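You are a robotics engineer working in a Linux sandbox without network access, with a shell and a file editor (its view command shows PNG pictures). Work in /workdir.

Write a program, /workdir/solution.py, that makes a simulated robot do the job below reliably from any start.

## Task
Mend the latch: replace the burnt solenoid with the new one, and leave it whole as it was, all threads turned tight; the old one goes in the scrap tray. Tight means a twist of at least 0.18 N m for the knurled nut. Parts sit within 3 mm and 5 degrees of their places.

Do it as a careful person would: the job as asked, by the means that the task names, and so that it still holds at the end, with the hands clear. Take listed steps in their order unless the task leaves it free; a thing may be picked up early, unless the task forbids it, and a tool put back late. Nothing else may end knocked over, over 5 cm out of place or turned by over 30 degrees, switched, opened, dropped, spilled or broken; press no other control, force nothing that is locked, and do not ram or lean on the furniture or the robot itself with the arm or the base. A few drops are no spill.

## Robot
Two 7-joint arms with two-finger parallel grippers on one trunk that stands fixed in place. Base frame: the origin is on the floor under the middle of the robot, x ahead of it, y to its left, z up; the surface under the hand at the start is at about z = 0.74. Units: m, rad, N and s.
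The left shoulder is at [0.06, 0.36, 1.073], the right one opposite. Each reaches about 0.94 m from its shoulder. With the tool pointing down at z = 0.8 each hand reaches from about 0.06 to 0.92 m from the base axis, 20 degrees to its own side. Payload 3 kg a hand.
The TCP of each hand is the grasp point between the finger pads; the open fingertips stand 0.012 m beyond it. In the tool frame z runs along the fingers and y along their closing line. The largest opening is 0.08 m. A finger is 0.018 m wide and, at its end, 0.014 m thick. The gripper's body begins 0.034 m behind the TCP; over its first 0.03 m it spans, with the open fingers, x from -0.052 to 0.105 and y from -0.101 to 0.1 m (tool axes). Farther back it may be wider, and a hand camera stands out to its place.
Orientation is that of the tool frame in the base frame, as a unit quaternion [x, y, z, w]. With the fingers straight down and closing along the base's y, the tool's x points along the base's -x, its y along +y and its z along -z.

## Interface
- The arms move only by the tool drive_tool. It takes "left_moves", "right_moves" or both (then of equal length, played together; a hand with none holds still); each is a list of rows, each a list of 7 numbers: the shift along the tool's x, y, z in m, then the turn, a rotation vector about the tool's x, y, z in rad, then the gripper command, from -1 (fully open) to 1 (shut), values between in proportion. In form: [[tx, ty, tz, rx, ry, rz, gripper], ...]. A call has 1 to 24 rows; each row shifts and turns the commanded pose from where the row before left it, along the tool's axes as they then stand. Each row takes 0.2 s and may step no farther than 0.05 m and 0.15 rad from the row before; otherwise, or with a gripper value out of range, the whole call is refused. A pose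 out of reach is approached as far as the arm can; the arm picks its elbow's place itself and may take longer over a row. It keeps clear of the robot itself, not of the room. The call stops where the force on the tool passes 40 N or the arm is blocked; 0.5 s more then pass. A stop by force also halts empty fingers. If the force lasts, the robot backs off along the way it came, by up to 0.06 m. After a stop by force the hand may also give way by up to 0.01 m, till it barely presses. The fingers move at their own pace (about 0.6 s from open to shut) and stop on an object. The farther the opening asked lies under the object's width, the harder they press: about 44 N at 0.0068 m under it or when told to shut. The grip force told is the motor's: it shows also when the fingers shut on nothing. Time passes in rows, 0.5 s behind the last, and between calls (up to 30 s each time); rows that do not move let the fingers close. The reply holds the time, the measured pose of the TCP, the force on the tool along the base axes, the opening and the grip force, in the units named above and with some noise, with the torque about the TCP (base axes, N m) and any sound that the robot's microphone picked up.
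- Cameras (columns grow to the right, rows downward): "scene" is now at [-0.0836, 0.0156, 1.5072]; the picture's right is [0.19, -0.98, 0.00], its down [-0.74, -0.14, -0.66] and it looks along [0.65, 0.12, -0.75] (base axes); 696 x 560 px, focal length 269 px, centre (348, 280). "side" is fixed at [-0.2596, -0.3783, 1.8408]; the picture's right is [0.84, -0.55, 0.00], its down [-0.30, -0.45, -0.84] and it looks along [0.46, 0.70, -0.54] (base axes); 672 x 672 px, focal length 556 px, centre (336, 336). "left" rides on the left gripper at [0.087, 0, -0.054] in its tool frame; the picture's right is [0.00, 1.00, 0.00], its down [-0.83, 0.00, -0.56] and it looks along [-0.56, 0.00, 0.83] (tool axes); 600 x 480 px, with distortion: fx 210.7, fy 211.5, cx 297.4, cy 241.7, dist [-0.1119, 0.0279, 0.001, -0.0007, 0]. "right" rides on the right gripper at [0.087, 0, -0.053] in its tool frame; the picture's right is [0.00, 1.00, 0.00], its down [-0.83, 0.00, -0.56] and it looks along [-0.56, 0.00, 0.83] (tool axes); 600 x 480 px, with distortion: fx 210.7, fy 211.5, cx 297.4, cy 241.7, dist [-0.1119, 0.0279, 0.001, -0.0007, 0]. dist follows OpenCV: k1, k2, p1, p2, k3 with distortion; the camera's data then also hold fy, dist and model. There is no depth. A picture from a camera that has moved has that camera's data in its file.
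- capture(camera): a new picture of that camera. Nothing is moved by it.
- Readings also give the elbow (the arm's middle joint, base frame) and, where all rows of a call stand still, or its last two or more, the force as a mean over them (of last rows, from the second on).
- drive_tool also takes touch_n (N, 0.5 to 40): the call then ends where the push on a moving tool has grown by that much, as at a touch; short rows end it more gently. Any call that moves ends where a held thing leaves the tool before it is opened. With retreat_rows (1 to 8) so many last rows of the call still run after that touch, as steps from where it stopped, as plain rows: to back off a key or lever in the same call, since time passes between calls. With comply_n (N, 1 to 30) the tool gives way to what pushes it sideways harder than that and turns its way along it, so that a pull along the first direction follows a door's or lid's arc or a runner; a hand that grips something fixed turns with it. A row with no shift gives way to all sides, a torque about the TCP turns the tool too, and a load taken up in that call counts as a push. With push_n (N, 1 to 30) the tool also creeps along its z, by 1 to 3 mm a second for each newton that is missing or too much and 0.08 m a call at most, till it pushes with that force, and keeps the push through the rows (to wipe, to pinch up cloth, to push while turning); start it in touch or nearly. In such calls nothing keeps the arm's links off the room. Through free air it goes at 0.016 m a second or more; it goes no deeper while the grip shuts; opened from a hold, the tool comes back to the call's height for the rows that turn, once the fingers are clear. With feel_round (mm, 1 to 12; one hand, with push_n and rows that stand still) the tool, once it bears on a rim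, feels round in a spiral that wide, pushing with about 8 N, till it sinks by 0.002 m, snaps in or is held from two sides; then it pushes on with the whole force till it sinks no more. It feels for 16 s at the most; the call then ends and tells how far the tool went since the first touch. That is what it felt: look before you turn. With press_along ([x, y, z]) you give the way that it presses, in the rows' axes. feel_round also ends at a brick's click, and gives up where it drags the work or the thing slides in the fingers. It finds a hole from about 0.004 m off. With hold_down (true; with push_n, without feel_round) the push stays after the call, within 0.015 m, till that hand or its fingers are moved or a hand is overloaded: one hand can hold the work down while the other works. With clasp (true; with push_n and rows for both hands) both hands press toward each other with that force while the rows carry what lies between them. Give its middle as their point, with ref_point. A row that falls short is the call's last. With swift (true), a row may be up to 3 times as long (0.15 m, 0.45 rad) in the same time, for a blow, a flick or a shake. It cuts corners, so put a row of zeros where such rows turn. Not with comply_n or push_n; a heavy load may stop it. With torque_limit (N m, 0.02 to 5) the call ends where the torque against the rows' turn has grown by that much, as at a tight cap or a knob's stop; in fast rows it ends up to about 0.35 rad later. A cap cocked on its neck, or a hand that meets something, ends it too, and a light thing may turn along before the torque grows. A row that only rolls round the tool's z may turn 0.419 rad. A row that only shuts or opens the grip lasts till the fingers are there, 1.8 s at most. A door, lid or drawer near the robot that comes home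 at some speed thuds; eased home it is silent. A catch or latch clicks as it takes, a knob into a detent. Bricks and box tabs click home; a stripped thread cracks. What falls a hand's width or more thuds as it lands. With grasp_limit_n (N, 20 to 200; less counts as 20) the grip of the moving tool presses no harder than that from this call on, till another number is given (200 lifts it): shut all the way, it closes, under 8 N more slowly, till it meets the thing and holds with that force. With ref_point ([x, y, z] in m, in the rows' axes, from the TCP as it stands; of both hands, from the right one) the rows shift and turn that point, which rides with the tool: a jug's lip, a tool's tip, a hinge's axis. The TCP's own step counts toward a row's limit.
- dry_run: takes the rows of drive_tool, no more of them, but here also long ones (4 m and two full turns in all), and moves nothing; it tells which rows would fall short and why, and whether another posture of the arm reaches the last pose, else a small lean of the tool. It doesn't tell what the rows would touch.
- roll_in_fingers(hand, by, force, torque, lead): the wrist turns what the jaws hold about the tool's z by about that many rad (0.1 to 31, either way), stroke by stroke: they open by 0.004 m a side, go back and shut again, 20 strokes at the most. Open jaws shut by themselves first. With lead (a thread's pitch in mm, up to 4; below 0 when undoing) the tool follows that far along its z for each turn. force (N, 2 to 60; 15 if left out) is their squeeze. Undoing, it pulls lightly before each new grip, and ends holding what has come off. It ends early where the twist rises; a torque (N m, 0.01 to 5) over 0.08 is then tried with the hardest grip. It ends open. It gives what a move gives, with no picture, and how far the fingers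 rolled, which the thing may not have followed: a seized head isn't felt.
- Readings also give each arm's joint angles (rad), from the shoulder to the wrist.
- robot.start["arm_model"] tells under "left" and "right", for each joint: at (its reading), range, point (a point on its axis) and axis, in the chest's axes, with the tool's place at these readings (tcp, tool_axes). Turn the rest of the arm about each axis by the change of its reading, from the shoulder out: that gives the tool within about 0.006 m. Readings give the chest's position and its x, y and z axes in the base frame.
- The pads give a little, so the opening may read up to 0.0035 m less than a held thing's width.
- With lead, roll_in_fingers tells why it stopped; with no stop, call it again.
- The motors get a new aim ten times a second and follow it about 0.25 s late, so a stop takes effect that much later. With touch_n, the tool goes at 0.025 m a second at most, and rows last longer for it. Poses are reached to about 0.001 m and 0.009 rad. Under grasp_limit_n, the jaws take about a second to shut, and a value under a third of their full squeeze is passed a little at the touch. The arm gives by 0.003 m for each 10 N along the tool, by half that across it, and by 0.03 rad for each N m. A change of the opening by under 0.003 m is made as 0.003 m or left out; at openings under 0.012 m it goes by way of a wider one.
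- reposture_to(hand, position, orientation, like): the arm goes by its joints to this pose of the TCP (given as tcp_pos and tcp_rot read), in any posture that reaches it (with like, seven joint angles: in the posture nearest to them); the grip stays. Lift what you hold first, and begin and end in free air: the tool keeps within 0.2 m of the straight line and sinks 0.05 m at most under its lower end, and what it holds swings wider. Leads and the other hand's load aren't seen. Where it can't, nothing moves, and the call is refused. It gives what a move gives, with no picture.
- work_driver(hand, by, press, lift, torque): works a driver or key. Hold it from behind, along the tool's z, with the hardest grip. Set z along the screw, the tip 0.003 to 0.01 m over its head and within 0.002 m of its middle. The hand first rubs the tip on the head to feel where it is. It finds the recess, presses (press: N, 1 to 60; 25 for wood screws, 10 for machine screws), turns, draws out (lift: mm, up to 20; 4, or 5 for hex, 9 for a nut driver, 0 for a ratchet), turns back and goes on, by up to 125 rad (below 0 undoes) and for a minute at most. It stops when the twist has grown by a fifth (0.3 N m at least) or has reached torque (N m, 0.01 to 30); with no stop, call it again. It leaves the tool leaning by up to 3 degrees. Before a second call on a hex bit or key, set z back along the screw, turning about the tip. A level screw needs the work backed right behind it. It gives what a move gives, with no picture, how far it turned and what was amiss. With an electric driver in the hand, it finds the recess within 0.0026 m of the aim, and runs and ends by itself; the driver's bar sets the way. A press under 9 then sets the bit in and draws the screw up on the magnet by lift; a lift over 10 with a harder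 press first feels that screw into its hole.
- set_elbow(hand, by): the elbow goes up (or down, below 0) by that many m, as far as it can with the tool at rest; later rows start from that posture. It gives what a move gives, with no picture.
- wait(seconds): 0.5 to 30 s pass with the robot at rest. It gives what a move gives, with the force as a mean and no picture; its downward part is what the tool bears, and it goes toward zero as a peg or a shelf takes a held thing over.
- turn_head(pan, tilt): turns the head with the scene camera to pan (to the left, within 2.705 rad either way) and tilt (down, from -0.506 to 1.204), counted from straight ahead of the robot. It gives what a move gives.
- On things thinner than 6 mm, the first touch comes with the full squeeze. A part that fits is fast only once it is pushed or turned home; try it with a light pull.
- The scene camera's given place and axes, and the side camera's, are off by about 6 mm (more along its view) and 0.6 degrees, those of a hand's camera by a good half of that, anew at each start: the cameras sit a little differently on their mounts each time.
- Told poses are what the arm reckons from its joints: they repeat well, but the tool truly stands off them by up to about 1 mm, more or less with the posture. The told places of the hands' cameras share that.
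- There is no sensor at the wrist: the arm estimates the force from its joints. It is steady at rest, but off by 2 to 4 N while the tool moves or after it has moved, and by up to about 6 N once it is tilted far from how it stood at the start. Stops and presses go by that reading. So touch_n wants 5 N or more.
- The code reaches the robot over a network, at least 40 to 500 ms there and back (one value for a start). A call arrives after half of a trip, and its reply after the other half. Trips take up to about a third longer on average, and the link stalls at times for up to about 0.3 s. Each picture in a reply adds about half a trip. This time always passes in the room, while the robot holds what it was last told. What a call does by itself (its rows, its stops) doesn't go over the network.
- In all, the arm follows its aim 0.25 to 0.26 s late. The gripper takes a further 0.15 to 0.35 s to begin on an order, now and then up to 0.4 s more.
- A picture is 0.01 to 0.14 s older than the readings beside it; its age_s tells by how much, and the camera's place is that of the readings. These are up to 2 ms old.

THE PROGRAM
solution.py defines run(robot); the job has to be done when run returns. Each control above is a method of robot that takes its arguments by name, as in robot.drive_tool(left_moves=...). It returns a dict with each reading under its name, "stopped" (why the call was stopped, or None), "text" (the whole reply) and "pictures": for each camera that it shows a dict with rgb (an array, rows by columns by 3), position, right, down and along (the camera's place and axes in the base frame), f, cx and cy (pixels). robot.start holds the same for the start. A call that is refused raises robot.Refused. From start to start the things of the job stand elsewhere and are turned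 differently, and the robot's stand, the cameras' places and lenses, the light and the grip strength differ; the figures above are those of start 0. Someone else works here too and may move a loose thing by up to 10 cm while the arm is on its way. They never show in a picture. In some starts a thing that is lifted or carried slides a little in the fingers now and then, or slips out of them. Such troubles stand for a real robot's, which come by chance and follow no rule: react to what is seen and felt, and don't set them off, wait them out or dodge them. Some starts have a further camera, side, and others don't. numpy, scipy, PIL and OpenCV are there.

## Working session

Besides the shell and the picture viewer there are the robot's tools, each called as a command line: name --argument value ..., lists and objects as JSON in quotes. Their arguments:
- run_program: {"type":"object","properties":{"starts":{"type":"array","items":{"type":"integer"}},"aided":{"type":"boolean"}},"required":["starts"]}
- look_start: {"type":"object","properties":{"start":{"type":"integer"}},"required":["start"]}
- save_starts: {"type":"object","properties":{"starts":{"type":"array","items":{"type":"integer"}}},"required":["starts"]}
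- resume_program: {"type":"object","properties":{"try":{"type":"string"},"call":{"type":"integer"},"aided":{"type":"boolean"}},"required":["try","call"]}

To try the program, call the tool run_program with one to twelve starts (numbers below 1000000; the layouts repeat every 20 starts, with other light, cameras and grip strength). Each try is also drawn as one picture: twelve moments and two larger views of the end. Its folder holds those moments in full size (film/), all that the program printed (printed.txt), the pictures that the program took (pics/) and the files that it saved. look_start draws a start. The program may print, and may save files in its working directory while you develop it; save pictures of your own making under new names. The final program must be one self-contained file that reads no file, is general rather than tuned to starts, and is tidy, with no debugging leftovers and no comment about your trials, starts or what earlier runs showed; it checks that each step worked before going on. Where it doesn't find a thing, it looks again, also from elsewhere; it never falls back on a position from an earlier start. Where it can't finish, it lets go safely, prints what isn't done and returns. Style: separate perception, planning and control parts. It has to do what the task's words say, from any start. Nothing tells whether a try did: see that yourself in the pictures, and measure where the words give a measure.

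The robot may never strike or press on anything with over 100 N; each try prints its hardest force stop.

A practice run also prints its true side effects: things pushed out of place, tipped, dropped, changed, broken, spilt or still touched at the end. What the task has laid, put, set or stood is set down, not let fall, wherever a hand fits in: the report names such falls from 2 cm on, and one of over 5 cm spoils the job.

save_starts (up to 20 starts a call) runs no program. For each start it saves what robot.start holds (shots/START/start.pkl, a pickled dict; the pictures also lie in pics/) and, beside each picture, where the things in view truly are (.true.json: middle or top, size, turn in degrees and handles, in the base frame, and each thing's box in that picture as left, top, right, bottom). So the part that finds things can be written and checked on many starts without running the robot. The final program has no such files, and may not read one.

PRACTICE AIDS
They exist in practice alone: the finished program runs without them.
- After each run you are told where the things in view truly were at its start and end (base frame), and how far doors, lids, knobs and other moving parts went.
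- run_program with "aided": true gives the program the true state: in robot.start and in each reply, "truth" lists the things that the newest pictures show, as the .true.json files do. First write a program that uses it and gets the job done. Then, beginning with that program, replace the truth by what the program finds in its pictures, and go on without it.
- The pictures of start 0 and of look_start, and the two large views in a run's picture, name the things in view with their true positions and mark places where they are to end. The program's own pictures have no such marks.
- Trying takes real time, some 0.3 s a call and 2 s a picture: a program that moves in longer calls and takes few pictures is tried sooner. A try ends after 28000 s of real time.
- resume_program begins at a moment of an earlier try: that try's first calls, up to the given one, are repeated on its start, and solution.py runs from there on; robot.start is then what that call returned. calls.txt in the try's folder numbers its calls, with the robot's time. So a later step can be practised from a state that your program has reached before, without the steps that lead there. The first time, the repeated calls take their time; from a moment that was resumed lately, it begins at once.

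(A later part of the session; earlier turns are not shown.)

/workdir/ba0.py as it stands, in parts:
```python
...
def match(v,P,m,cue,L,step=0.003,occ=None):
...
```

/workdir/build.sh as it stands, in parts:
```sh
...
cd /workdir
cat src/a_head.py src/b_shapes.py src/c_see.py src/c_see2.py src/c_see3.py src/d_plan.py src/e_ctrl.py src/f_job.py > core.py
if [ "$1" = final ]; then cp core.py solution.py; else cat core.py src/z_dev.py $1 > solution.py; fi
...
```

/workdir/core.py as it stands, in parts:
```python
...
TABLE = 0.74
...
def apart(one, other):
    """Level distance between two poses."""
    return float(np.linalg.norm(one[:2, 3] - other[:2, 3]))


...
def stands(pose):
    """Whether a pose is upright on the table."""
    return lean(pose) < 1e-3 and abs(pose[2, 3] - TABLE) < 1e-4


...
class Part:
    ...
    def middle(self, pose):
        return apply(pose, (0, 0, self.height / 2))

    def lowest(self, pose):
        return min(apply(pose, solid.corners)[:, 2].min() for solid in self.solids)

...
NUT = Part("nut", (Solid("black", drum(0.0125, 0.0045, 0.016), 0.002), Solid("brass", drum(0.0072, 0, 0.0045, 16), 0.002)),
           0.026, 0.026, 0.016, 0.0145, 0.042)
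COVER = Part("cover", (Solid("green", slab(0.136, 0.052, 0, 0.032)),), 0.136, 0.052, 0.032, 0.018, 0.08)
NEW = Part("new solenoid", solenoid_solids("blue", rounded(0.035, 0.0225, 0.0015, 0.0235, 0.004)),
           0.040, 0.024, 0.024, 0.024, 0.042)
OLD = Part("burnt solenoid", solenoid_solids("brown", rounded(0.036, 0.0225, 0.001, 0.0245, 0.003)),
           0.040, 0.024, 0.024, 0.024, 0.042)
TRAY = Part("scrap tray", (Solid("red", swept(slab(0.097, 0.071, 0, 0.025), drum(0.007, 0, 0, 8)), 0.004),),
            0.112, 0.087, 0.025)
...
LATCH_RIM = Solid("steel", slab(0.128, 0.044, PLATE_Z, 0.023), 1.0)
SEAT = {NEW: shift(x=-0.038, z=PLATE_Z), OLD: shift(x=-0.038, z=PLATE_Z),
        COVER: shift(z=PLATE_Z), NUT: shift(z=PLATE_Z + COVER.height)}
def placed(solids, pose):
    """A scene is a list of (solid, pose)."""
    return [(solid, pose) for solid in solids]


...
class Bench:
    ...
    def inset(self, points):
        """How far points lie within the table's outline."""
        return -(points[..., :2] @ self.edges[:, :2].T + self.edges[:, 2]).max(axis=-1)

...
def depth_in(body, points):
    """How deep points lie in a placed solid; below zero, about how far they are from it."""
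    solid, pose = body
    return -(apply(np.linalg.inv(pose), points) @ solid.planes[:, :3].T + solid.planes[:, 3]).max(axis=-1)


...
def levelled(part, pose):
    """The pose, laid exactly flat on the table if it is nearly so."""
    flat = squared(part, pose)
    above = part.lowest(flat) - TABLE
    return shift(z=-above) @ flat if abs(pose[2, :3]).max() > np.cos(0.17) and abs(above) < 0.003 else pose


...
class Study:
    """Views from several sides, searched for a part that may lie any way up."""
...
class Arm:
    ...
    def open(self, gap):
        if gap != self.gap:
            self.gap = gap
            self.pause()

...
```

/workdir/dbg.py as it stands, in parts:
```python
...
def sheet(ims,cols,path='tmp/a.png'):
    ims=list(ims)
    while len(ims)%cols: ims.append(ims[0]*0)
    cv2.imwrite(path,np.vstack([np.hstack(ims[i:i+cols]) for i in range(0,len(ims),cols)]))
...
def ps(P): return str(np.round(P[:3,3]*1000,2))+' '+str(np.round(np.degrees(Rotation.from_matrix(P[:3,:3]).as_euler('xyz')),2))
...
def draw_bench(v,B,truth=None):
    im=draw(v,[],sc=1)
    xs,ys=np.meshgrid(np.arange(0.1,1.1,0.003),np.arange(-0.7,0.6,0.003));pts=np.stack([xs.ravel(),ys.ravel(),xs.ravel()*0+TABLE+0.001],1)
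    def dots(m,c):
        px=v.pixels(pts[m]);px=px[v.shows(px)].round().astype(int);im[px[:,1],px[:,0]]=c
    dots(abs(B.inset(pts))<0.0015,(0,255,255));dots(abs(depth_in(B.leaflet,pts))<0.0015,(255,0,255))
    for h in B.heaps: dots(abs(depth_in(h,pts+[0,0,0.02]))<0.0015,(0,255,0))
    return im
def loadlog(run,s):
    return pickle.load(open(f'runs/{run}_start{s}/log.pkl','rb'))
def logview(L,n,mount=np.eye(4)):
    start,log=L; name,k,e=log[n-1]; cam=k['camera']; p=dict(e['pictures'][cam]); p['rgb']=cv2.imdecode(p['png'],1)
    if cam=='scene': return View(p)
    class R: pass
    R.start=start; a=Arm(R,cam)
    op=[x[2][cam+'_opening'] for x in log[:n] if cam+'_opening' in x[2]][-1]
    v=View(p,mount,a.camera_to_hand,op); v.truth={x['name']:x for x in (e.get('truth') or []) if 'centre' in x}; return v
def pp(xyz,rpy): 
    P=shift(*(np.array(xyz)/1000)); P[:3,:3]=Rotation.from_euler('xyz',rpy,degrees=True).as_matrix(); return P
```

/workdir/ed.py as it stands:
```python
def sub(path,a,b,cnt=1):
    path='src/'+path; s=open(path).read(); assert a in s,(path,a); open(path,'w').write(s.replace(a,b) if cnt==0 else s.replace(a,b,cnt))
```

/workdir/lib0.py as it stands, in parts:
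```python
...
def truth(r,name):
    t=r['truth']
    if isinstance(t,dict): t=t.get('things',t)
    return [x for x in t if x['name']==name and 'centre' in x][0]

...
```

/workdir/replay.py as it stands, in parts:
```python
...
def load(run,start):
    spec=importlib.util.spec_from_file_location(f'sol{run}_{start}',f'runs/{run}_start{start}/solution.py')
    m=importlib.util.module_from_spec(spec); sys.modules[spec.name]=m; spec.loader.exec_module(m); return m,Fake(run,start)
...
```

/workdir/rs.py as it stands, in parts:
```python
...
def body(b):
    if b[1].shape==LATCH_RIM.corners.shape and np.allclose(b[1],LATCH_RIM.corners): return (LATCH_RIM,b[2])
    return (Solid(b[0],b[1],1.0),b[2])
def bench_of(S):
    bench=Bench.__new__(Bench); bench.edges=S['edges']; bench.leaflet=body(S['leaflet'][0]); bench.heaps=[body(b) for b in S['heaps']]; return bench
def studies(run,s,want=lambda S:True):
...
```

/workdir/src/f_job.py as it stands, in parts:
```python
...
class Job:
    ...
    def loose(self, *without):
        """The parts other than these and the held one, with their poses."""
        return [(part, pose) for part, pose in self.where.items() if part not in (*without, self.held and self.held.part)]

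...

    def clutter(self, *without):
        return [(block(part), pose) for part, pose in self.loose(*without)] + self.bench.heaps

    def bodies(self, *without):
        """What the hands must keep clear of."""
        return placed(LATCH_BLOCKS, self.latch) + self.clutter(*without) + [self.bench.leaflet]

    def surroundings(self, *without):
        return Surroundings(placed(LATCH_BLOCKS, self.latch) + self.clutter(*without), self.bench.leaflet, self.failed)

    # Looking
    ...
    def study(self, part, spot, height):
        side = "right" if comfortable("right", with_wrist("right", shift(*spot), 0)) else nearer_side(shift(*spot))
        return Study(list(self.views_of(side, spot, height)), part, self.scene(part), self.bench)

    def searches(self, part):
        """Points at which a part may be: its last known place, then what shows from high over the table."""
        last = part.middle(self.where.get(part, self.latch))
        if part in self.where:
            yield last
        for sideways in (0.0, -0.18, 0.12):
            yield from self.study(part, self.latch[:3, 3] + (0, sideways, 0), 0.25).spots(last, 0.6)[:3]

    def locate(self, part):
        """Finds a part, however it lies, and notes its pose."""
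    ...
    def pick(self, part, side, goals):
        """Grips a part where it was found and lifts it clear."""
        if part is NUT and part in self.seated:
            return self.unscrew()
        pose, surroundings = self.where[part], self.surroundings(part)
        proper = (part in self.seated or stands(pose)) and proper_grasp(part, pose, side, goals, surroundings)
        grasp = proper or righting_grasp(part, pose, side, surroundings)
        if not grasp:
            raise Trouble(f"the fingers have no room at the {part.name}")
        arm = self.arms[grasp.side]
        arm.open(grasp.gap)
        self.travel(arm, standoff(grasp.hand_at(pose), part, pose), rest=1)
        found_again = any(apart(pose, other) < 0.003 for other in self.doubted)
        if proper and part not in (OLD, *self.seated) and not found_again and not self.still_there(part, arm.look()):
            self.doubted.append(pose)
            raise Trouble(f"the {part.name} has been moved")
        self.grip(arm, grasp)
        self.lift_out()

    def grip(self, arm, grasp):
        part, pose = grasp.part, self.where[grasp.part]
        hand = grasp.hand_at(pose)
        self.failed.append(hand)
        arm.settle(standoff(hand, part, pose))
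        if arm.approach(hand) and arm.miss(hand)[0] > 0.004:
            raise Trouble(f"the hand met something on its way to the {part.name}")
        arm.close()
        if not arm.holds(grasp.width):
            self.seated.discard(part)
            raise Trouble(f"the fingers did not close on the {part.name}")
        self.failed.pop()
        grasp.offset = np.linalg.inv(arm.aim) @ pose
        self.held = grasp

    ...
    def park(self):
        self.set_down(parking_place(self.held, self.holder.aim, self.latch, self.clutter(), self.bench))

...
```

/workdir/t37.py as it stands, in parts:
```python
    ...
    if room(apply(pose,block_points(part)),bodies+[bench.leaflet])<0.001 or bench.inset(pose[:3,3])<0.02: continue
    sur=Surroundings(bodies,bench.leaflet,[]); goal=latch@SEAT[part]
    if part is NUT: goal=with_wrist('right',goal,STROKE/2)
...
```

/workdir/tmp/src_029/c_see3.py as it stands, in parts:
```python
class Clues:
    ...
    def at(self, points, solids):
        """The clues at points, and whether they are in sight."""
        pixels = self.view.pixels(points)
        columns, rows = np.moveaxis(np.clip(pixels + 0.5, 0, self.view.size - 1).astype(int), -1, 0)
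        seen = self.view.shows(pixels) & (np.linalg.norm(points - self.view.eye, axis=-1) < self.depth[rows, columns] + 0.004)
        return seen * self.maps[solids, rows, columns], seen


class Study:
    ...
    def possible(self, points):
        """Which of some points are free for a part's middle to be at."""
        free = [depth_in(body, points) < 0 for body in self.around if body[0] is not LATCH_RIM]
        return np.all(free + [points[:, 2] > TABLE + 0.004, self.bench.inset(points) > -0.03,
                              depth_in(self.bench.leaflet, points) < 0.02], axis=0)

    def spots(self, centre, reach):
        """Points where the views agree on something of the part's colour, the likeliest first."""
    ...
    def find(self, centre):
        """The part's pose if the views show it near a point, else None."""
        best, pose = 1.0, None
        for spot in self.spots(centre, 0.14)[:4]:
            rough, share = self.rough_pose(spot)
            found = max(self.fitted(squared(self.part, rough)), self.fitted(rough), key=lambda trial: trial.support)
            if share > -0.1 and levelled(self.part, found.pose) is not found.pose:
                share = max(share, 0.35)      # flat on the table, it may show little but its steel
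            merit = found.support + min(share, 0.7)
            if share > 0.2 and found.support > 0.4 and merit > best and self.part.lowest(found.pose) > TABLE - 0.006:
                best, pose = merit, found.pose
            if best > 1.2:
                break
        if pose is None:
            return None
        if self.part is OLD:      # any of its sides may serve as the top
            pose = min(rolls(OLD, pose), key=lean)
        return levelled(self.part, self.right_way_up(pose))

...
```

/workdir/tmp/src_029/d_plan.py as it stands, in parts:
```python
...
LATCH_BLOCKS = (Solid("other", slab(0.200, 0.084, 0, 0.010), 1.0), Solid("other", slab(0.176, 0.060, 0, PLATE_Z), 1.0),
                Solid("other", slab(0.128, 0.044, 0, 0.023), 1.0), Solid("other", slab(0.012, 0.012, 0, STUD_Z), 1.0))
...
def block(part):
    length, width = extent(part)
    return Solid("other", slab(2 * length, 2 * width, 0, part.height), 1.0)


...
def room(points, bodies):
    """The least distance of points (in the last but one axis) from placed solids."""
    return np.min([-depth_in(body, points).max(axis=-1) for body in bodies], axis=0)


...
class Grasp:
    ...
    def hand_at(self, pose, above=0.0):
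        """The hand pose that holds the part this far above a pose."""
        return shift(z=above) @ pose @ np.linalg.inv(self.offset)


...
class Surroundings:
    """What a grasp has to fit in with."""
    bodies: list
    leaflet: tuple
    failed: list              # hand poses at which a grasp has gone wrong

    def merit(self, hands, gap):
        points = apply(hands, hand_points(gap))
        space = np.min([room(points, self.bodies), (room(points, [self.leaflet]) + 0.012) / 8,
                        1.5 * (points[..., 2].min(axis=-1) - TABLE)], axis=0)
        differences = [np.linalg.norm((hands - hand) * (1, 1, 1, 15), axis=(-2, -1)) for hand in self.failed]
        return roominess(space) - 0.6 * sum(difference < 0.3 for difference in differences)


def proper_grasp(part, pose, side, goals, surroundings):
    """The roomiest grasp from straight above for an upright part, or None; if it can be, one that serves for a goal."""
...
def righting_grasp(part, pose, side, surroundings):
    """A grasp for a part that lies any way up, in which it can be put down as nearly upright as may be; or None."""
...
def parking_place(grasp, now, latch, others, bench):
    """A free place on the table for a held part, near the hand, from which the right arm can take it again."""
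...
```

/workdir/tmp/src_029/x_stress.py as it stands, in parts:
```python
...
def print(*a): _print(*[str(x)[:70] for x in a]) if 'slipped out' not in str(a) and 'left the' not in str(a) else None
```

run_program --starts '[120,121,122,123,124,125,126,127]' --aided true

```text
start 120: the program ran to its end; ended at 629 s after 337 calls; force stops 0; side effects: none; picture: runs/030_start120/film.png
truly, at the start (base frame, m): solenoid middle [0.657, 0.021, 0.752], turned -125.0 degrees; latch cover middle [0.548, 0.051, 0.769], turned -90.0 degrees; knurled nut middle [0.548, 0.051, 0.793], turned -90.0 degrees; scrap tray top [0.577, 0.231, 0.744], turned -4.0 degrees; scrap tray middle [0.577, 0.231, 0.752], turned -4.0 degrees; orange t-shirt middle [0.547, -0.456, 0.763], its own corners (two of the hem, then the upper outer ends) [[0.458, -0.476, 0.742], [0.528, -0.535, 0.755], [0.602, -0.544, 0.751], [0.512, -0.355, 0.741]], the middle of its top edge [0.654, -0.489, 0.754], 24% lying open; leaflet middle [0.946, -0.013, 0.873], turned -91.0 degrees
truly, at the end (base frame, m): solenoid middle [0.548, 0.019, 0.765], turned -91.0 degrees; latch cover middle [0.547, 0.051, 0.769], turned -90.0 degrees; knurled nut middle [0.548, 0.051, 0.793], turned -92.0 degrees; burnt solenoid middle [0.577, 0.237, 0.756], turned -60.0 degrees; scrap tray top [0.578, 0.231, 0.744], turned -4.0 degrees; orange t-shirt middle [0.547, -0.456, 0.763], its own corners (two of the hem, then the upper outer ends) [[0.458, -0.476, 0.742], [0.528, -0.535, 0.755], [0.602, -0.544, 0.751], [0.512, -0.355, 0.741]], the middle of its top edge [0.654, -0.489, 0.754], 24% lying open; scrap tray middle [0.578, 0.231, 0.752], turned -4.0 degrees
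The latch is mended, and the burnt solenoid lies in the scrap tray.

start 121: the program ran to its end; ended at 229 s after 148 calls; force stops 0; side effects: none; picture: runs/030_start121/film.png
truly, at the start (base frame, m): solenoid middle [0.485, -0.136, 0.752], turned 149.0 degrees; latch cover middle [0.398, -0.099, 0.769], turned -90.0 degrees; knurled nut middle [0.398, -0.099, 0.793], turned -90.0 degrees; scrap tray top [0.302, -0.103, 0.744], turned -80.0 degrees; orange t-shirt middle [0.397, -0.606, 0.763], its own corners (two of the hem, then the upper outer ends) [[0.308, -0.626, 0.742], [0.378, -0.685, 0.755], [0.452, -0.694, 0.751], [0.362, -0.505, 0.741]], the middle of its top edge [0.504, -0.639, 0.754], 24% lying open; leaflet middle [0.755, -0.195, 0.873], turned -102.0 degrees; scrap tray middle [0.302, -0.103, 0.752], turned -80.0 degrees
truly, at the end (base frame, m): solenoid middle [0.486, -0.136, 0.752], turned 149.0 degrees; latch cover middle [0.398, -0.099, 0.769], turned -90.0 degrees; knurled nut middle [0.456, -0.159, 0.753], turned -104.0 degrees; scrap tray top [0.302, -0.103, 0.744], turned -80.0 degrees; scrap tray middle [0.302, -0.103, 0.752], turned -80.0 degrees; leaflet middle [0.755, -0.195, 0.873], turned -102.0 degrees
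the fingers have no room at the nut; trying again
the fingers have no room at the nut; trying again
the fingers have no room at the nut; trying again
the fingers have no room at the nut; trying again
the fingers have no room at the nut; trying again
the fingers have no room at the nut; trying again
the fingers have no room at the nut; giving up
Stopped: the fingers have no room at the nut. Not done: take the nut o

start 122: the program ran to its end; ended at 843 s after 442 calls; force stops 0; side effects: none; picture: runs/030_start122/film.png
truly, at the start (base frame, m): solenoid middle [0.468, -0.105, 0.752], turned 164.0 degrees; latch cover middle [0.398, 0.051, 0.769], turned -90.0 degrees; knurled nut middle [0.398, 0.051, 0.793], turned -90.0 degrees; scrap tray top [0.377, 0.203, 0.744], turned 14.0 degrees; leaflet middle [0.678, -0.055, 0.873], turned -71.0 degrees; scrap tray middle [0.377, 0.203, 0.752], turned 14.0 degrees
truly, at the end (base frame, m): solenoid middle [0.398, 0.019, 0.765], turned -90.0 degrees; latch cover middle [0.398, 0.051, 0.769], turned -90.0 degrees; knurled nut middle [0.327, -0.345, 0.753], turned 89.0 degrees; burnt solenoid middle [0.374, 0.204, 0.756], turned -42.0 degrees; scrap tray top [0.377, 0.203, 0.744], turned 14.0 degrees; orange t-shirt middle [0.397, -0.456, 0.763], its own corners (two of the hem, then the upper outer ends) [[0.308, -0.476, 0.742], [0.378, -0.535, 0.755], [0.452, -0.544, 0.751], [0.362, -0.355, 0.741]], the middle of its top edge [0.504, -0.489, 0.754], 24% lying open; scrap tray middle [0.377, 0.203, 0.752], turned 14.0 degrees; leaflet middle [0.678, -0.055, 0.873], turned -71.0 degrees
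the fingers have no room at the nut; trying again
the fingers have no room at the nut; trying again
the fingers have no room at the nut; trying again
the fingers have no room at the nut; trying again
the fingers have no room at the nut; trying again
the fingers have no room at the nut; giving up
Stopped: the fingers have no room at the nut. Not done: turn the nut t

start 123: the program ran to its end; ended at 1018 s after 568 calls; force stops 0; side effects: none; picture: runs/030_start123/film.png
truly, at the start (base frame, m): solenoid middle [0.387, -0.186, 0.752], turned 102.0 degrees; latch cover middle [0.398, 0.051, 0.769], turned -90.0 degrees; knurled nut middle [0.398, 0.051, 0.793], turned -90.0 degrees; scrap tray top [0.522, 0.1, 0.744], turned 23.0 degrees; orange t-shirt middle [0.397, -0.456, 0.763], its own corners (two of the hem, then the upper outer ends) [[0.308, -0.476, 0.742], [0.378, -0.535, 0.755], [0.452, -0.544, 0.751], [0.362, -0.355, 0.741]], the middle of its top edge [0.504, -0.489, 0.754], 24% lying open; scrap tray middle [0.522, 0.1, 0.752], turned 23.0 degrees; leaflet middle [0.804, 0.018, 0.873], turned -95.0 degrees
truly, at the end (base frame, m): solenoid middle [0.398, 0.019, 0.765], turned -90.0 degrees; latch cover middle [0.398, 0.052, 0.769], turned -90.0 degrees; knurled nut middle [0.398, 0.051, 0.793], turned 75.0 degrees; burnt solenoid middle [0.522, 0.104, 0.756], turned -102.0 degrees; scrap tray top [0.523, 0.1, 0.744], turned 23.0 degrees; orange t-shirt middle [0.397, -0.456, 0.763], its own corners (two of the hem, then the upper outer ends) [[0.308, -0.476, 0.742], [0.378, -0.535, 0.755], [0.452, -0.544, 0.751], [0.362, -0.355, 0.741]], the middle of its top edge [0.504, -0.489, 0.754], 24% lying open
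The latch is mended, and the burnt solenoid lies in the scrap tray.

start 124: the program ran to its end; ended at 782 s after 404 calls; force stops 0; side effects: none; picture: runs/030_start124/film.png
truly, at the start (base frame, m): solenoid middle [0.595, -0.215, 0.752], turned -165.0 degrees; latch cover middle [0.498, 0.001, 0.769], turned -90.0 degrees; knurled nut middle [0.498, 0.001, 0.793], turned -90.0 degrees; scrap tray top [0.508, 0.16, 0.744], turned -6.0 degrees; leaflet middle [0.774, 0.021, 0.873], turned -80.0 degrees; scrap tray middle [0.508, 0.16, 0.752], turned -6.0 degrees; orange t-shirt middle [0.497, -0.506, 0.763], its own corners (two of the hem, then the upper outer ends) [[0.408, -0.526, 0.742], [0.478, -0.585, 0.755], [0.552, -0.594, 0.751], [0.462, -0.405, 0.741]], the middle of its top edge [0.604, -0.539, 0.754], 24% lying open
truly, at the end (base frame, m): solenoid middle [0.498, -0.031, 0.765], turned -90.0 degrees; latch cover middle [0.498, 0.002, 0.769], turned -90.0 degrees; knurled nut middle [0.498, 0.001, 0.793], turned 35.0 degrees; burnt solenoid middle [0.505, 0.161, 0.756], turned -61.0 degrees; scrap tray top [0.508, 0.16, 0.744], turned -6.0 degrees; orange t-shirt middle [0.497, -0.506, 0.763], its own corners (two of the hem, then the upper outer ends) [[0.408, -0.526, 0.742], [0.478, -0.585, 0.755], [0.552, -0.594, 0.751], [0.462, -0.405, 0.741]], the middle of its top edge [0.604, -0.539, 0.754], 24% lying open; scrap tray middle [0.508, 0.16, 0.752], turned -6.0 degrees
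The latch is mended, and the burnt solenoid lies in the scrap tray.

start 125: the program ran to its end; ended at 904 s after 480 calls; force stops 1, the hardest at 40 N; side effects: none; picture: runs/030_start125/film.png
truly, at the start (base frame, m): solenoid middle [0.408, -0.209, 0.752], turned 124.0 degrees; latch cover middle [0.398, -0.049, 0.769], turned -90.0 degrees; knurled nut middle [0.398, -0.049, 0.793], turned -90.0 degrees; scrap tray top [0.429, 0.112, 0.744], turned 18.0 degrees; scrap tray middle [0.429, 0.112, 0.752], turned 18.0 degrees; orange t-shirt middle [0.397, -0.556, 0.763], its own corners (two of the hem, then the upper outer ends) [[0.308, -0.576, 0.742], [0.378, -0.635, 0.755], [0.452, -0.644, 0.751], [0.362, -0.455, 0.741]], the middle of its top edge [0.504, -0.589, 0.754], 24% lying open; leaflet middle [0.77, -0.099, 0.873], turned -74.0 degrees
truly, at the end (base frame, m): solenoid middle [0.398, -0.081, 0.765], turned -90.0 degrees; latch cover middle [0.399, -0.048, 0.769], turned -90.0 degrees; knurled nut middle [0.398, -0.049, 0.793], turned 146.0 degrees; burnt solenoid middle [0.431, 0.119, 0.756], turned -106.0 degrees; scrap tray top [0.429, 0.112, 0.744], turned 18.0 degrees; orange t-shirt middle [0.397, -0.556, 0.763], its own corners (two of the hem, then the upper outer ends) [[0.308, -0.576, 0.742], [0.378, -0.635, 0.755], [0.452, -0.644, 0.751], [0.362, -0.455, 0.741]], the middle of its top edge [0.504, -0.589, 0.754], 24% lying open; scrap tray middle [0.429, 0.112, 0.752], turned 18.0 degrees
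the right hand was stopped on its way (stopped in row 4 (right hand): 
The latch is mended, and the burnt solenoid lies in the scrap tray.

start 126: the program ran to its end; ended at 1219 s after 632 calls; force stops 0; side effects: none; picture: runs/030_start126/film.png
truly, at the start (base frame, m): solenoid middle [0.374, -0.065, 0.752], turned -28.0 degrees; latch cover middle [0.448, -0.049, 0.769], turned -90.0 degrees; knurled nut middle [0.448, -0.049, 0.793], turned -90.0 degrees; scrap tray top [0.434, 0.143, 0.744], turned -14.0 degrees; leaflet middle [0.848, -0.118, 0.873], turned -98.0 degrees; scrap tray middle [0.434, 0.143, 0.752], turned -14.0 degrees
truly, at the end (base frame, m): solenoid middle [0.448, -0.081, 0.765], turned -90.0 degrees; latch cover middle [0.448, -0.048, 0.769], turned -90.0 degrees; knurled nut middle [0.448, -0.049, 0.793], turned -30.0 degrees; burnt solenoid middle [0.433, 0.15, 0.756], turned -69.0 degrees; scrap tray top [0.434, 0.143, 0.744], turned -14.0 degrees; orange t-shirt middle [0.447, -0.556, 0.763], its own corners (two of the hem, then the upper outer ends) [[0.358, -0.576, 0.742], [0.428, -0.635, 0.755], [0.502, -0.644, 0.751], [0.412, -0.455, 0.741]], the middle of its top edge [0.554, -0.589, 0.754], 24% lying open; scrap tray middle [0.434, 0.143, 0.752], turned -14.0 degrees
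the fingers did not close on the new solenoid; trying again
The latch is mended, and the burnt solenoid lies in the scrap tray.

start 127: the program ran to its end; ended at 1377 s after 706 calls; force stops 0; side effects: none; picture: runs/030_start127/film.png
truly, at the start (base frame, m): solenoid middle [0.598, -0.005, 0.752], turned -117.0 degrees; latch cover middle [0.498, 0.101, 0.769], turned -90.0 degrees; knurled nut middle [0.498, 0.101, 0.793], turned -90.0 degrees; scrap tray top [0.532, 0.273, 0.744], turned 1.0 degrees; scrap tray middle [0.532, 0.273, 0.752], turned 1.0 degrees; leaflet middle [0.839, 0.02, 0.873], turned -79.0 degrees
truly, at the end (base frame, m): solenoid middle [0.598, -0.005, 0.752], turned -117.0 degrees; latch cover middle [0.498, 0.101, 0.769], turned -90.0 degrees; knurled nut middle [0.7, 0.182, 0.754], turned 32.0 degrees; scrap tray top [0.532, 0.273, 0.744], turned 1.0 degrees; scrap tray middle [0.532, 0.273, 0.752], turned 1.0 degrees
the fingers have no room at the nut; trying again
the nut is nowhere to be seen; trying again
the nut is nowhere to be seen; trying again
the fingers have no room at the nut; trying again
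the nut is nowhere to be seen; trying again
the nut is nowhere to be seen; trying again
the nut is nowhere to be seen; giving up
Stopped: the nut is nowhere to be seen. Not done: take the nut off; ta
```

```bash
cd /workdir; for s in 121 122 127; do echo "== $s"; python3 lv.py 030 $s 0 2000 | grep -A7 "INJECT nut" | cut -c1-150 | tail -24; done; python3 - <<'EOF'
from rs import *
ims=[]
for s in (121,122,127):
    L=loadlog('030',s); SS=[S for S in pickle.load(open(f'runs/030_start{s}/studies.pkl','rb')) if S['part']=='nut' and S['result'] is not None]
    S=SS[-1]; print(s,S['ns'],ps(S['result']),len(S['heaps']),ps(S['leaflet'][0][2]))
    for n in S['ns'][::2]:
        v=logview(L,n,S['mount']); ims.append(draw_bench(v,bench_of(S)))
sheet([cv2.resize(i,None,fx=0.8,fy=0.8) for i in ims],2)
EOF
```

```text
== 121
INJECT nut [ 19. -28. 70.]
#74 r 1 G [0.426,-0.0815,0.8455] [0.9,-13.2,-147.4] o 0.0 31.8 
!! take_off the nut has slipped out
 find nut [447.4,-159,752.5][165.6,-90,0]
 find nut [447.7,-157.9,752.5][164.6,-90,0]
>> pick nut
 righting_grasp None
!! take_off the fingers have no room at the nut
== 122
INJECT nut [-48. 30. 61.]
#287 r 1 G [0.3688,0.0031,0.8078] [-0.0,-0.1,-139.1] o 0.0 33.9 
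!! refit_nut the nut has slipped out
 find nut [411.8,-14.3,749.5][0,-3.8,-34]
 find nut None
 find nut [426.7,103.2,750][0,-77.1,-86.2]
 find nut None
 find nut None
== 127
INJECT nut [ 5. -32. 70.]
#72 r 1 G [0.529,0.1053,0.8149] [0.1,-0.0,-142.0] o 0.0 28.5 
!! take_off the nut has slipped out
 find nut [529.5,147.5,737.5][-0,-21.7,-37.4]
 find nut [523.2,153.6,740][0,0,-73.2]
>> pick nut
 proper_grasp None
 righting_grasp None
121 [141, 143, 145, 147] [ 447.68 -157.99  752.5 ] [164.96 -90.     0.  ] 1 [ 662.66 -165.11  740.  ] [  0.    0.  -12.5]
122 [435, 437, 439, 441] [ 336.82 -344.37  752.5 ] [ -0.91 -90.     0.  ] 1 [ 595.6  -108.71  740.  ] [ 0.  0. 19.]
127 [572, 574, 576, 578] [523.61 103.57 743.23] [ 0.   -2.33 75.05] 1 [748.25 -31.42 740.  ] [ 0.   0.  11.5]<sys>:0: UserWarning: Gimbal lock detected. Setting third angle to zero since it is not possible to uniquely determine all angles.
```

View /workdir/tmp/a.png

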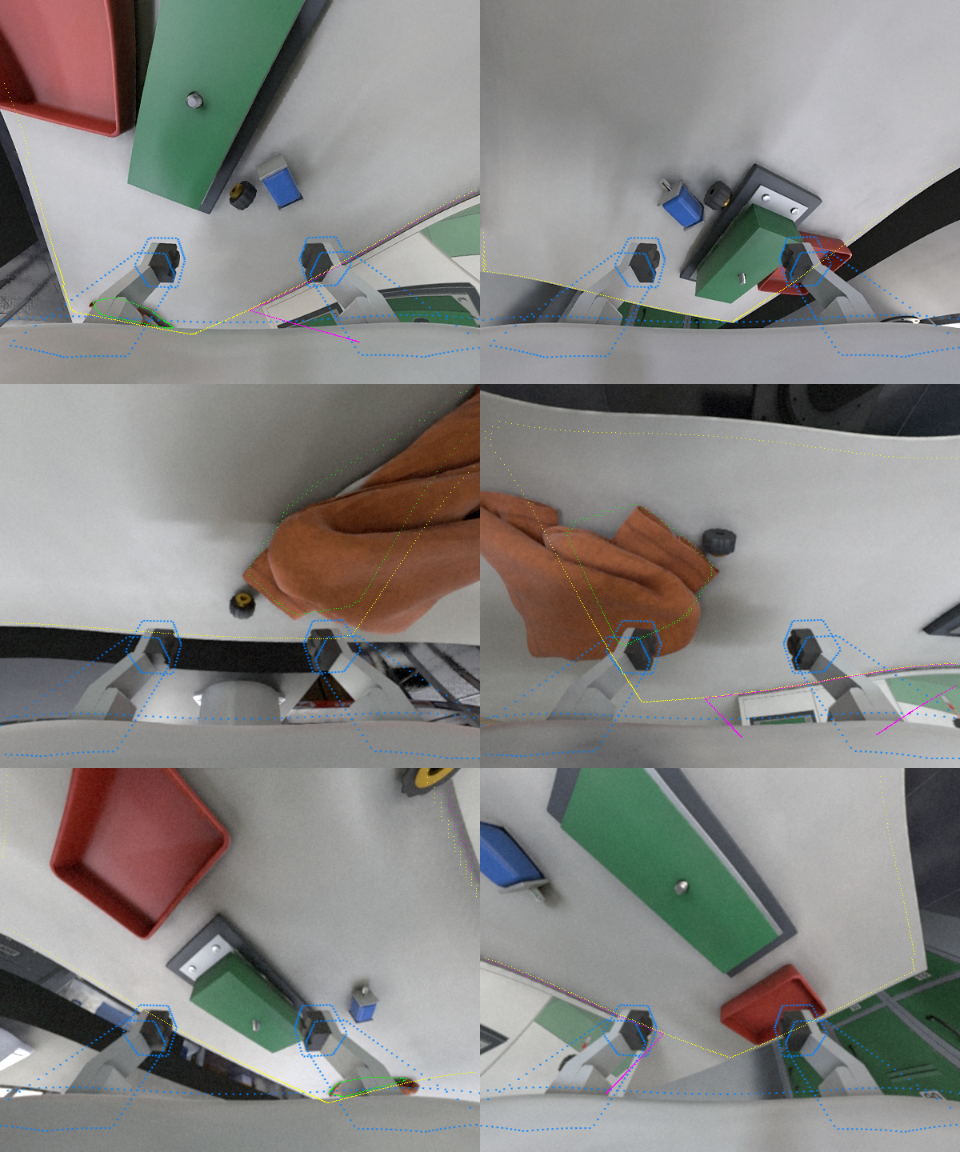

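```bash
cd /workdir && python3 - <<'EOF'
from ed import sub
sub('c_see3.py','''            if share > -0.1 and levelled(self.part, found.pose) is not found.pose:
                share = max(share, 0.35)      # flat on the table, it may show little but its steel
            merit = found.support + min(share, 0.7)
            if share > 0.2 and found.support > 0.4 and merit > best and self.part.lowest(found.pose) > TABLE - 0.006:
''','''            if self.part in (NEW, OLD) and share > -0.1 and levelled(self.part, found.pose) is not found.pose:
                share = max(share, 0.35)      # flat on the table, it may show little but its steel
            merit = found.support + min(share, 0.7)
            free = self.part is COVER or self.possible(self.part.middle(found.pose)[None])[0]      # the cover is hollow
            if share > 0.2 and found.support > 0.4 and merit > best and free:
''')
sub('d_plan.py','''    bodies: list
    leaflet: tuple
    failed: list              # hand poses at which a grasp has gone wrong
''','''    bodies: list
    bench: Bench              # its leaflet and heaps are outlined widely, and may be brushed
    failed: list              # hand poses at which a grasp has gone wrong
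''')
sub('d_plan.py','''        space = np.min([room(points, self.bodies), (room(points, [self.leaflet]) + 0.012) / 8,
                        1.5 * (points[..., 2].min(axis=-1) - TABLE)], axis=0)
''','''        space = np.min([room(points, self.bodies), (room(points, [self.bench.leaflet]) + 0.012) / 8,
                        *((room(points, [heap]) + 0.04) / 16 for heap in self.bench.heaps),
                        1.5 * (points[..., 2].min(axis=-1) - TABLE)], axis=0)
''')
sub('f_job.py','''    def clutter(self, *without):
        return [(block(part), pose) for part, pose in self.loose(*without)] + self.bench.heaps

    def bodies(self, *without):
        """What the hands must keep clear of."""
        return placed(LATCH_BLOCKS, self.latch) + self.clutter(*without) + [self.bench.leaflet]

    def surroundings(self, *without):
        return Surroundings(placed(LATCH_BLOCKS, self.latch) + self.clutter(*without), self.bench.leaflet, self.failed)
''','''    def clutter(self, *without):
        return [(block(part), pose) for part, pose in self.loose(*without)]

    def bodies(self, *without):
        """What the hands must keep clear of."""
        return placed(LATCH_BLOCKS, self.latch) + self.clutter(*without) + self.bench.heaps + [self.bench.leaflet]

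    def surroundings(self, *without):
        return Surroundings(placed(LATCH_BLOCKS, self.latch) + self.clutter(*without), self.bench, self.failed)
''')
sub('f_job.py','self.latch, self.clutter(), self.bench))','self.latch, self.clutter() + self.bench.heaps, self.bench))')
sub('f_job.py','''        pose, surroundings = self.where[part], self.surroundings(part)
        proper = (part in self.seated or stands(pose)) and proper_grasp(part, pose, side, goals, surroundings)
        grasp = proper or righting_grasp(part, pose, side, surroundings)
        if not grasp:
            raise''','''        pose, grasp = self.where[part], self.grasp_for(part, side, goals)
        if not grasp:
            self.make_room(part)
            raise''')
sub('f_job.py','''        if proper and part not in (OLD, *self.seated) and not found_again and''','''        if stands(pose) and part is not OLD and not found_again and''')
sub('f_job.py','''    def grip(self, arm, grasp):
''','''    def grasp_for(self, part, side, goals):
        pose, surroundings = self.where[part], self.surroundings(part)
        proper = (part in self.seated or stands(pose)) and proper_grasp(part, pose, side, goals, surroundings)
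        return proper or righting_grasp(part, pose, side, surroundings)

    def make_room(self, part):
        """Moves the loose parts away that hem a part in."""
        for other, pose in self.loose(part, TRAY, *self.seated):
            if apart(pose, self.where[part]) < 0.05 + other.length / 2:
                self.locate(other)
                if self.grasp_for(other, "right", []):
                    self.pick(other, "right", [])
                    self.park()

    def grip(self, arm, grasp):
''')
EOF
./build.sh; sed -i 's/Surroundings(bodies,bench.leaflet,\[\])/Surroundings([b for b in bodies if not any(b is h for h in bench.heaps)],bench,[])/' t37.py
cat > t43.py <<'EOF'
from rs import *
import warnings; warnings.filterwarnings('ignore')
SS=[S for S in pickle.load(open('runs/030_start122/studies.pkl','rb')) if S['part']=='nut' and S['result'] is not None]; S=SS[-1]; bench=bench_of(S)
sur=Surroundings(placed(LATCH_BLOCKS,S['around'][0][2]),bench,[]); g=righting_grasp(NUT,S['result'],'right',sur); print(g and (g.side,ps(g.hand_at(S['result'])),g.width,sur.merit(g.hand_at(S['result']),g.gap)))
SS=[S for S in pickle.load(open('runs/030_start121/studies.pkl','rb')) if S['part']=='nut' and S['result'] is not None]; S=SS[-1]; bench=bench_of(S); latch=S['around'][0][2]
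new=pp([481,-133,740],[0,0,149]); others=[(block(NUT),S['result']),(block(COVER),latch@SEAT[COVER]),(block(TRAY),pp([302,-103,740],[0,0,-80]))]
sur=Surroundings(placed(LATCH_BLOCKS,latch)+others,bench,[]); g=proper_grasp(NEW,new,'right',[],sur) or righting_grasp(NEW,new,'right',sur); print(g and ps(g.hand_at(new)))
p=parking_place(g,g.hand_at(new),latch,others,bench); print(ps(p))
sur=Surroundings(placed(LATCH_BLOCKS,latch)+others[1:]+[(block(NEW),p)],bench,[]); g=righting_grasp(NUT,S['result'],'right',sur); print(g and (g.side,ps(g.hand_at(S['result'])),g.width))
k=0
for S,st,t in studies('030',127,lambda S:S['part']=='nut'):
    k+=1
    if k>14: break
    print(S['ns'][-1],np.round(S['centre'],3),np.round(st.views[0].hand[:3,3],2),'wide',np.round(st.spots(S['centre'],0.6)[:4],3).tolist(),'find',(lambda P:P is not None and ps(P))(st.find(S['centre'])),flush=True)
EOF
python3 t43.py; grep -n "spots" runs/030_start127/log.txt | head -14 | cut -c1-170
```

```text
1845 core.py
('right', '[ 319.33 -344.09  756.5 ] [ 0.   -0.   -0.91]', 0.026, np.float64(0.6006013536625491))
[ 493.   -140.21  756.  ] [  0.   0. 149.]
[493.91 -81.29 740.  ] [  0.     0.   157.18]
('right', '[ 465.15 -162.68  759.05] [  0.   -35.   164.96]', 0.026)
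85 [0.529 0.105 0.81 ] [0.53 0.11 0.88] wide [[0.529, 0.105, 0.76], [0.529, 0.14, 0.76], [0.529, 0.07, 0.76], [0.599, 0.01, 0.75]] find False
93 [0.527 0.149 0.745] [0.53 0.15 0.84] wide [[0.527, 0.164, 0.76], [0.527, 0.084, 0.75], [0.597, 0.019, 0.75], [0.382, 0.089, 0.8]] find False
101 [0.523 0.154 0.748] [0.52 0.15 0.82] wide [[0.528, 0.164, 0.75], [0.598, 0.019, 0.75], [0.403, 0.249, 0.8], [0.398, 0.214, 0.8]] find False
117 [0.528 0.139 0.75 ] [0.53 0.14 0.82] wide [[0.528, 0.164, 0.75], [0.598, 0.019, 0.75], [0.693, 0.184, 0.75], [0.388, 0.199, 0.79]] find False
125 [0.528 0.139 0.78 ] [0.53 0.14 0.85] wide [[0.528, 0.159, 0.75], [0.598, 0.014, 0.75], [0.528, 0.099, 0.75], [0.378, 0.194, 0.8]] find False
133 [0.528 0.104 0.78 ] [0.53 0.1  0.85] wide [[0.598, 0.014, 0.75], [0.528, 0.114, 0.75], [0.528, 0.149, 0.76], [0.528, 0.059, 0.75]] find False
141 [0.522 0.06  0.751] [0.52 0.06 0.82] wide [[0.597, 0.015, 0.75], [0.532, 0.04, 0.75], [0.532, 0.085, 0.76], [0.532, 0.125, 0.76]] find False
157 [0.533 0.129 0.76 ] [0.53 0.13 0.83] wide [[0.528, 0.159, 0.75], [0.533, 0.124, 0.76], [0.598, 0.014, 0.75], [0.553, 0.074, 0.79]] find False
166 [0.528 0.089 0.78 ] [0.53 0.09 0.85] wide [[0.598, 0.014, 0.75], [0.528, 0.104, 0.76], [0.528, 0.144, 0.75], [0.378, 0.019, 0.8]] find False
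174 [0.528 0.039 0.76 ] [0.53 0.04 0.83] wide [[0.598, 0.014, 0.75], [0.528, 0.054, 0.76], [0.533, 0.139, 0.76], [0.393, -0.026, 0.8]] find False
204 [0.528 0.159 0.77 ] [0.53 0.16 0.84] wide [[0.528, 0.159, 0.75], [0.598, 0.019, 0.75], [0.548, 0.094, 0.8], [0.388, 0.204, 0.8]] find False
212 [0.528 0.119 0.77 ] [0.53 0.12 0.84] wide [[0.598, 0.014, 0.75], [0.528, 0.164, 0.75], [0.528, 0.109, 0.75], [0.528, 0.079, 0.75]] find False
220 [0.528 0.074 0.77 ] [0.53 0.07 0.84] wide [[0.598, 0.014, 0.75], [0.528, 0.069, 0.75], [0.528, 0.144, 0.75], [0.548, 0.069, 0.8]] find False
230 [0.523 0.154 0.748] [0.52 0.15 0.82] wide [[0.528, 0.169, 0.75], [0.598, 0.019, 0.75], [0.528, 0.094, 0.76], [0.403, 0.244, 0.8]] find False
133:     spots [[0.529, 0.105, 0.76], [0.529, 0.14, 0.76], [0.529, 0.07, 0.76], [0.599, 0.01, 0.75]]
155:     spots [[0.527, 0.164, 0.76], [0.527, 0.084, 0.75], [0.597, 0.014, 0.75], [0.387, 0.199, 0.8]]
186:     spots [[0.528, 0.164, 0.75], [0.598, 0.014, 0.75], [0.403, 0.249, 0.8], [0.383, 0.204, 0.79]]
208:     spots [[0.528, 0.139, 0.75], [0.528, 0.139, 0.78], [0.528, 0.104, 0.78], [0.333, 0.179, 0.8]]
217:     spots [[0.528, 0.164, 0.75], [0.598, 0.019, 0.75], [0.388, 0.194, 0.79], [0.558, 0.034, 0.78]]
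239:     spots [[0.528, 0.159, 0.75], [0.598, 0.014, 0.75], [0.528, 0.099, 0.75], [0.548, 0.079, 0.8]]
261:     spots [[0.598, 0.014, 0.75], [0.528, 0.114, 0.75], [0.528, 0.149, 0.76], [0.528, 0.059, 0.75]]
283:     spots [[0.597, 0.015, 0.75], [0.532, 0.04, 0.75], [0.532, 0.085, 0.76], [0.532, 0.125, 0.76]]
305:     spots [[0.533, 0.129, 0.76], [0.528, 0.089, 0.78], [0.528, 0.039, 0.76], [0.328, 0.114, 0.8]]
315:     spots [[0.528, 0.159, 0.75], [0.533, 0.124, 0.76], [0.598, 0.014, 0.75], [0.553, 0.074, 0.79]]
337:     spots [[0.598, 0.014, 0.75], [0.528, 0.104, 0.76], [0.528, 0.144, 0.75], [0.388, 0.009, 0.8]]
359:     spots [[0.598, 0.014, 0.75], [0.528, 0.054, 0.76], [0.533, 0.139, 0.76], [0.388, -0.031, 0.8]]
394:     spots [[0.528, 0.159, 0.77], [0.528, 0.119, 0.77], [0.528, 0.074, 0.77], [0.328, 0.094, 0.79]]
406:     spots [[0.528, 0.159, 0.75], [0.598, 0.019, 0.75], [0.388, 0.199, 0.8], [0.548, 0.094, 0.8]]
```

```bash
cd /workdir && cat > t44.py <<'EOF'
from rs import *
import re,warnings; warnings.filterwarnings('ignore')
run,s=sys.argv[1:3]
L=loadlog(run,s); S=[S for S in pickle.load(open(f'runs/{run}_start{s}/studies.pkl','rb')) if S['part']=='nut'][-1]; ns=[]; k=0
lines=open(f'runs/{run}_start{s}/log.txt').read().split('\n')
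for i,l in enumerate(lines):
    m=re.match(r'#(\d+) capture',l)
    if m: ns.append(int(m[1]))
    if l.strip().startswith('spots') and 'rough' not in lines[i+1]:
        views=[logview(L,n,S['mount']) for n in ns[-4:]]
        st=Study(views,NUT,[body(b) for b in S['around']],bench_of(S))
        print(ns[-1],np.round(views[0].hand[:3,3],2),views[0].truth.get('knurled nut',{}).get('centre'),np.round(st.spots(np.array([0.529,0.105,0.81]),0.6),2).tolist()); k+=1
        if k>=3: break
EOF
python3 t44.py 030 127
```

```text
109 [0.5  0.1  0.99] [0.7, 0.182, 0.754] [[0.53, 0.1, 0.76], [0.53, 0.14, 0.76], [0.33, 0.18, 0.8], [0.33, 0.03, 0.8], [0.33, 0.1, 0.8], [0.33, 0.27, 0.8], [0.33, -0.06, 0.8], [0.7, 0.18, 0.75], [0.46, 0.34, 0.79], [0.55, 0.37, 0.76], [0.33, -0.15, 0.77], [0.6, 0.01, 0.75], [0.33, -0.17, 0.78], [0.46, 0.15, 0.75], [0.35, 0.38, 0.75], [0.76, 0.02, 0.8], [0.74, 0.14, 0.8], [0.78, -0.08, 0.78], [0.65, 0.39, 0.75], [0.79, -0.11, 0.78], [0.79, -0.14, 0.78], [0.33, -0.35, 0.8], [0.33, -0.38, 0.79], [0.5, -0.31, 0.75], [0.33, -0.41, 0.78], [0.33, -0.48, 0.8]]
149 [ 0.49 -0.08  0.99] [0.7, 0.182, 0.754] [[0.53, 0.11, 0.78], [0.53, 0.11, 0.75], [0.53, 0.04, 0.76], [0.33, 0.02, 0.8], [0.33, 0.12, 0.8], [0.7, 0.18, 0.75], [0.33, -0.13, 0.8], [0.46, 0.1, 0.75], [0.46, 0.06, 0.75], [0.45, 0.32, 0.8], [0.74, 0.14, 0.8], [0.59, 0.32, 0.78], [0.76, 0.04, 0.8], [0.44, 0.36, 0.78], [0.76, -0.0, 0.8], [0.35, 0.35, 0.78], [0.33, -0.32, 0.77], [0.4, 0.37, 0.78], [0.6, 0.38, 0.75], [0.77, -0.03, 0.79], [0.4, 0.39, 0.77], [0.35, 0.39, 0.76], [0.78, -0.08, 0.78], [0.64, 0.33, 0.79], [0.53, 0.36, 0.78], [0.7, 0.33, 0.78], [0.5, 0.39, 0.77], [0.53, -0.33, 0.75], [0.58, -0.4, 0.75], [0.69, 0.38, 0.76], [0.65, 0.39, 0.76], [0.79, -0.13, 0.78], [0.33, -0.48, 0.76]]
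192 [0.5  0.22 1.  ] [0.7, 0.182, 0.754] [[0.53, 0.16, 0.77], [0.53, 0.08, 0.77], [0.33, 0.1, 0.8], [0.33, 0.15, 0.77], [0.33, 0.03, 0.8], [0.69, 0.19, 0.76], [0.33, 0.21, 0.8], [0.33, -0.0, 0.8], [0.34, -0.05, 0.8], [0.56, 0.39, 0.77], [0.46, 0.06, 0.76], [0.46, 0.13, 0.77], [0.33, 0.26, 0.8], [0.36, 0.39, 0.77], [0.74, 0.14, 0.8], [0.76, 0.04, 0.8], [0.52, -0.34, 0.75], [0.55, -0.38, 0.75]]
```

```bash
cd /workdir && python3 - <<'EOF'
from ed import sub
sub('c_see3.py','''        """Which of some points are free for a part's middle to be at."""
        free = [depth_in(body, points) < 0 for body in self.around if body[0] is not LATCH_RIM]
        return np.all(free + [points[:, 2] > TABLE + 0.004, self.bench.inset(points) > -0.03,
                              depth_in(self.bench.leaflet, points) < 0.02], axis=0)
''','''        """Which of some points a part's middle may be at: free of what is known, and borne by something."""
        depths = [depth_in(body, points) for body in self.around if body[0] is not LATCH_RIM]
        ground = [TABLE - points[:, 2]] + [depth_in(heap, points) for heap in self.bench.heaps]
        return ((np.max(depths, axis=0) < 0) & (np.max(depths + ground, axis=0) > -0.02 - self.part.length / 2)
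                & (points[:, 2] > TABLE + 0.004) & (self.bench.inset(points) > -0.03)
                & (depth_in(self.bench.leaflet, points) < 0.02))
''')
sub('f_job.py','''        if part in self.where:
            yield last
        for sideways in (0.0, -0.18, 0.12):
            yield from self.study(part, self.latch[:3, 3] + (0, sideways, 0), 0.25).spots(last, 0.6)[:3]
''','''        tried = [last] if part in self.where else []
        yield from tried
        for sideways in (0.0, -0.18, 0.12):
            most = len(tried) + 3
            for spot in self.study(part, self.latch[:3, 3] + (0, sideways, 0), 0.25).spots(last, 0.6):
                if len(tried) < most and all(np.hypot(*(spot - other)[:2]) > 0.05 for other in tried):
                    tried.append(spot)
                    yield spot
''')
EOF
./build.sh; python3 t44.py 030 127; grep -n "Study(" src/*.py | head; python3 lv.py 030 122 285 440 | cut -c1-120 | head -30
```

```text
1851 core.py
109 [0.5  0.1  0.99] [0.7, 0.182, 0.754] [[0.53, 0.1, 0.76], [0.53, 0.14, 0.76], [0.33, 0.01, 0.77], [0.33, 0.19, 0.77], [0.33, 0.12, 0.77], [0.33, 0.09, 0.77], [0.33, -0.06, 0.77], [0.33, 0.29, 0.77], [0.7, 0.18, 0.75], [0.55, 0.37, 0.76], [0.46, 0.36, 0.77], [0.33, -0.15, 0.77], [0.6, 0.01, 0.75], [0.46, 0.15, 0.75], [0.33, -0.19, 0.77], [0.35, 0.38, 0.75], [0.78, -0.03, 0.77], [0.65, 0.39, 0.75], [0.79, -0.11, 0.77], [0.8, -0.13, 0.77], [0.8, -0.16, 0.77], [0.81, -0.18, 0.77], [0.5, -0.31, 0.75], [0.33, -0.43, 0.77]]
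149 [ 0.49 -0.08  0.99] [0.7, 0.182, 0.754] [[0.53, 0.11, 0.78], [0.53, 0.11, 0.75], [0.53, 0.04, 0.76], [0.33, 0.03, 0.77], [0.33, 0.13, 0.77], [0.7, 0.18, 0.75], [0.33, -0.11, 0.77], [0.46, 0.1, 0.75], [0.46, 0.06, 0.75], [0.33, -0.16, 0.77], [0.33, -0.24, 0.77], [0.33, -0.32, 0.77], [0.35, 0.37, 0.77], [0.6, 0.38, 0.75], [0.4, 0.39, 0.77], [0.35, 0.39, 0.76], [0.53, 0.38, 0.77], [0.7, 0.34, 0.77], [0.79, -0.08, 0.77], [0.5, 0.39, 0.77], [0.53, -0.33, 0.75], [0.58, -0.4, 0.75], [0.78, -0.03, 0.77], [0.69, 0.38, 0.76], [0.65, 0.39, 0.76], [0.8, -0.13, 0.77], [0.8, -0.16, 0.77], [0.33, -0.48, 0.76]]
192 [0.5  0.22 1.  ] [0.7, 0.182, 0.754] [[0.53, 0.16, 0.77], [0.53, 0.08, 0.77], [0.33, 0.09, 0.77], [0.33, 0.15, 0.77], [0.33, 0.02, 0.77], [0.69, 0.19, 0.76], [0.33, 0.2, 0.77], [0.56, 0.39, 0.77], [0.46, 0.06, 0.76], [0.46, 0.13, 0.77], [0.33, -0.08, 0.77], [0.33, 0.28, 0.77], [0.33, 0.35, 0.77], [0.36, 0.39, 0.77], [0.52, -0.34, 0.75], [0.55, -0.38, 0.75]]
src/f_job.py:210:        return Study(list(self.views_of(side, spot, height)), part, self.scene(part), self.bench)
INJECT nut [-48. 30. 61.]
#287 r 1 G [0.3688,0.0031,0.8078] [-0.0,-0.1,-139.1] o 0.0 33.9 
!! refit_nut the nut has slipped out
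 find nut [411.8,-14.3,749.5][0,-3.8,-34]
 find nut None
 find nut [426.7,103.2,750][0,-77.1,-86.2]
 find nut None
 find nut None
 find nut None
 find nut None
 find nut None
 find nut [336.9,-344.5,752.5][-0.7,-90,0]
>> pick nut
 righting_grasp None
!! refit_nut the fingers have no room at the nut
 find nut [337,-344.5,752.5][-0.8,-90,0]
>> pick nut
 righting_grasp None
!! refit_nut the fingers have no room at the nut
 find nut [336.9,-344.5,752.5][-0.9,-90,0]
>> pick nut
 righting_grasp None
!! refit_nut the fingers have no room at the nut
 find nut [336.9,-344.5,752.5][-1,-90,0]
>> pick nut
 righting_grasp None
!! refit_nut the fingers have no room at the nut
 find nut [336.8,-344.5,752.5][-1,-90,0]
>> pick nut
 righting_grasp None
```

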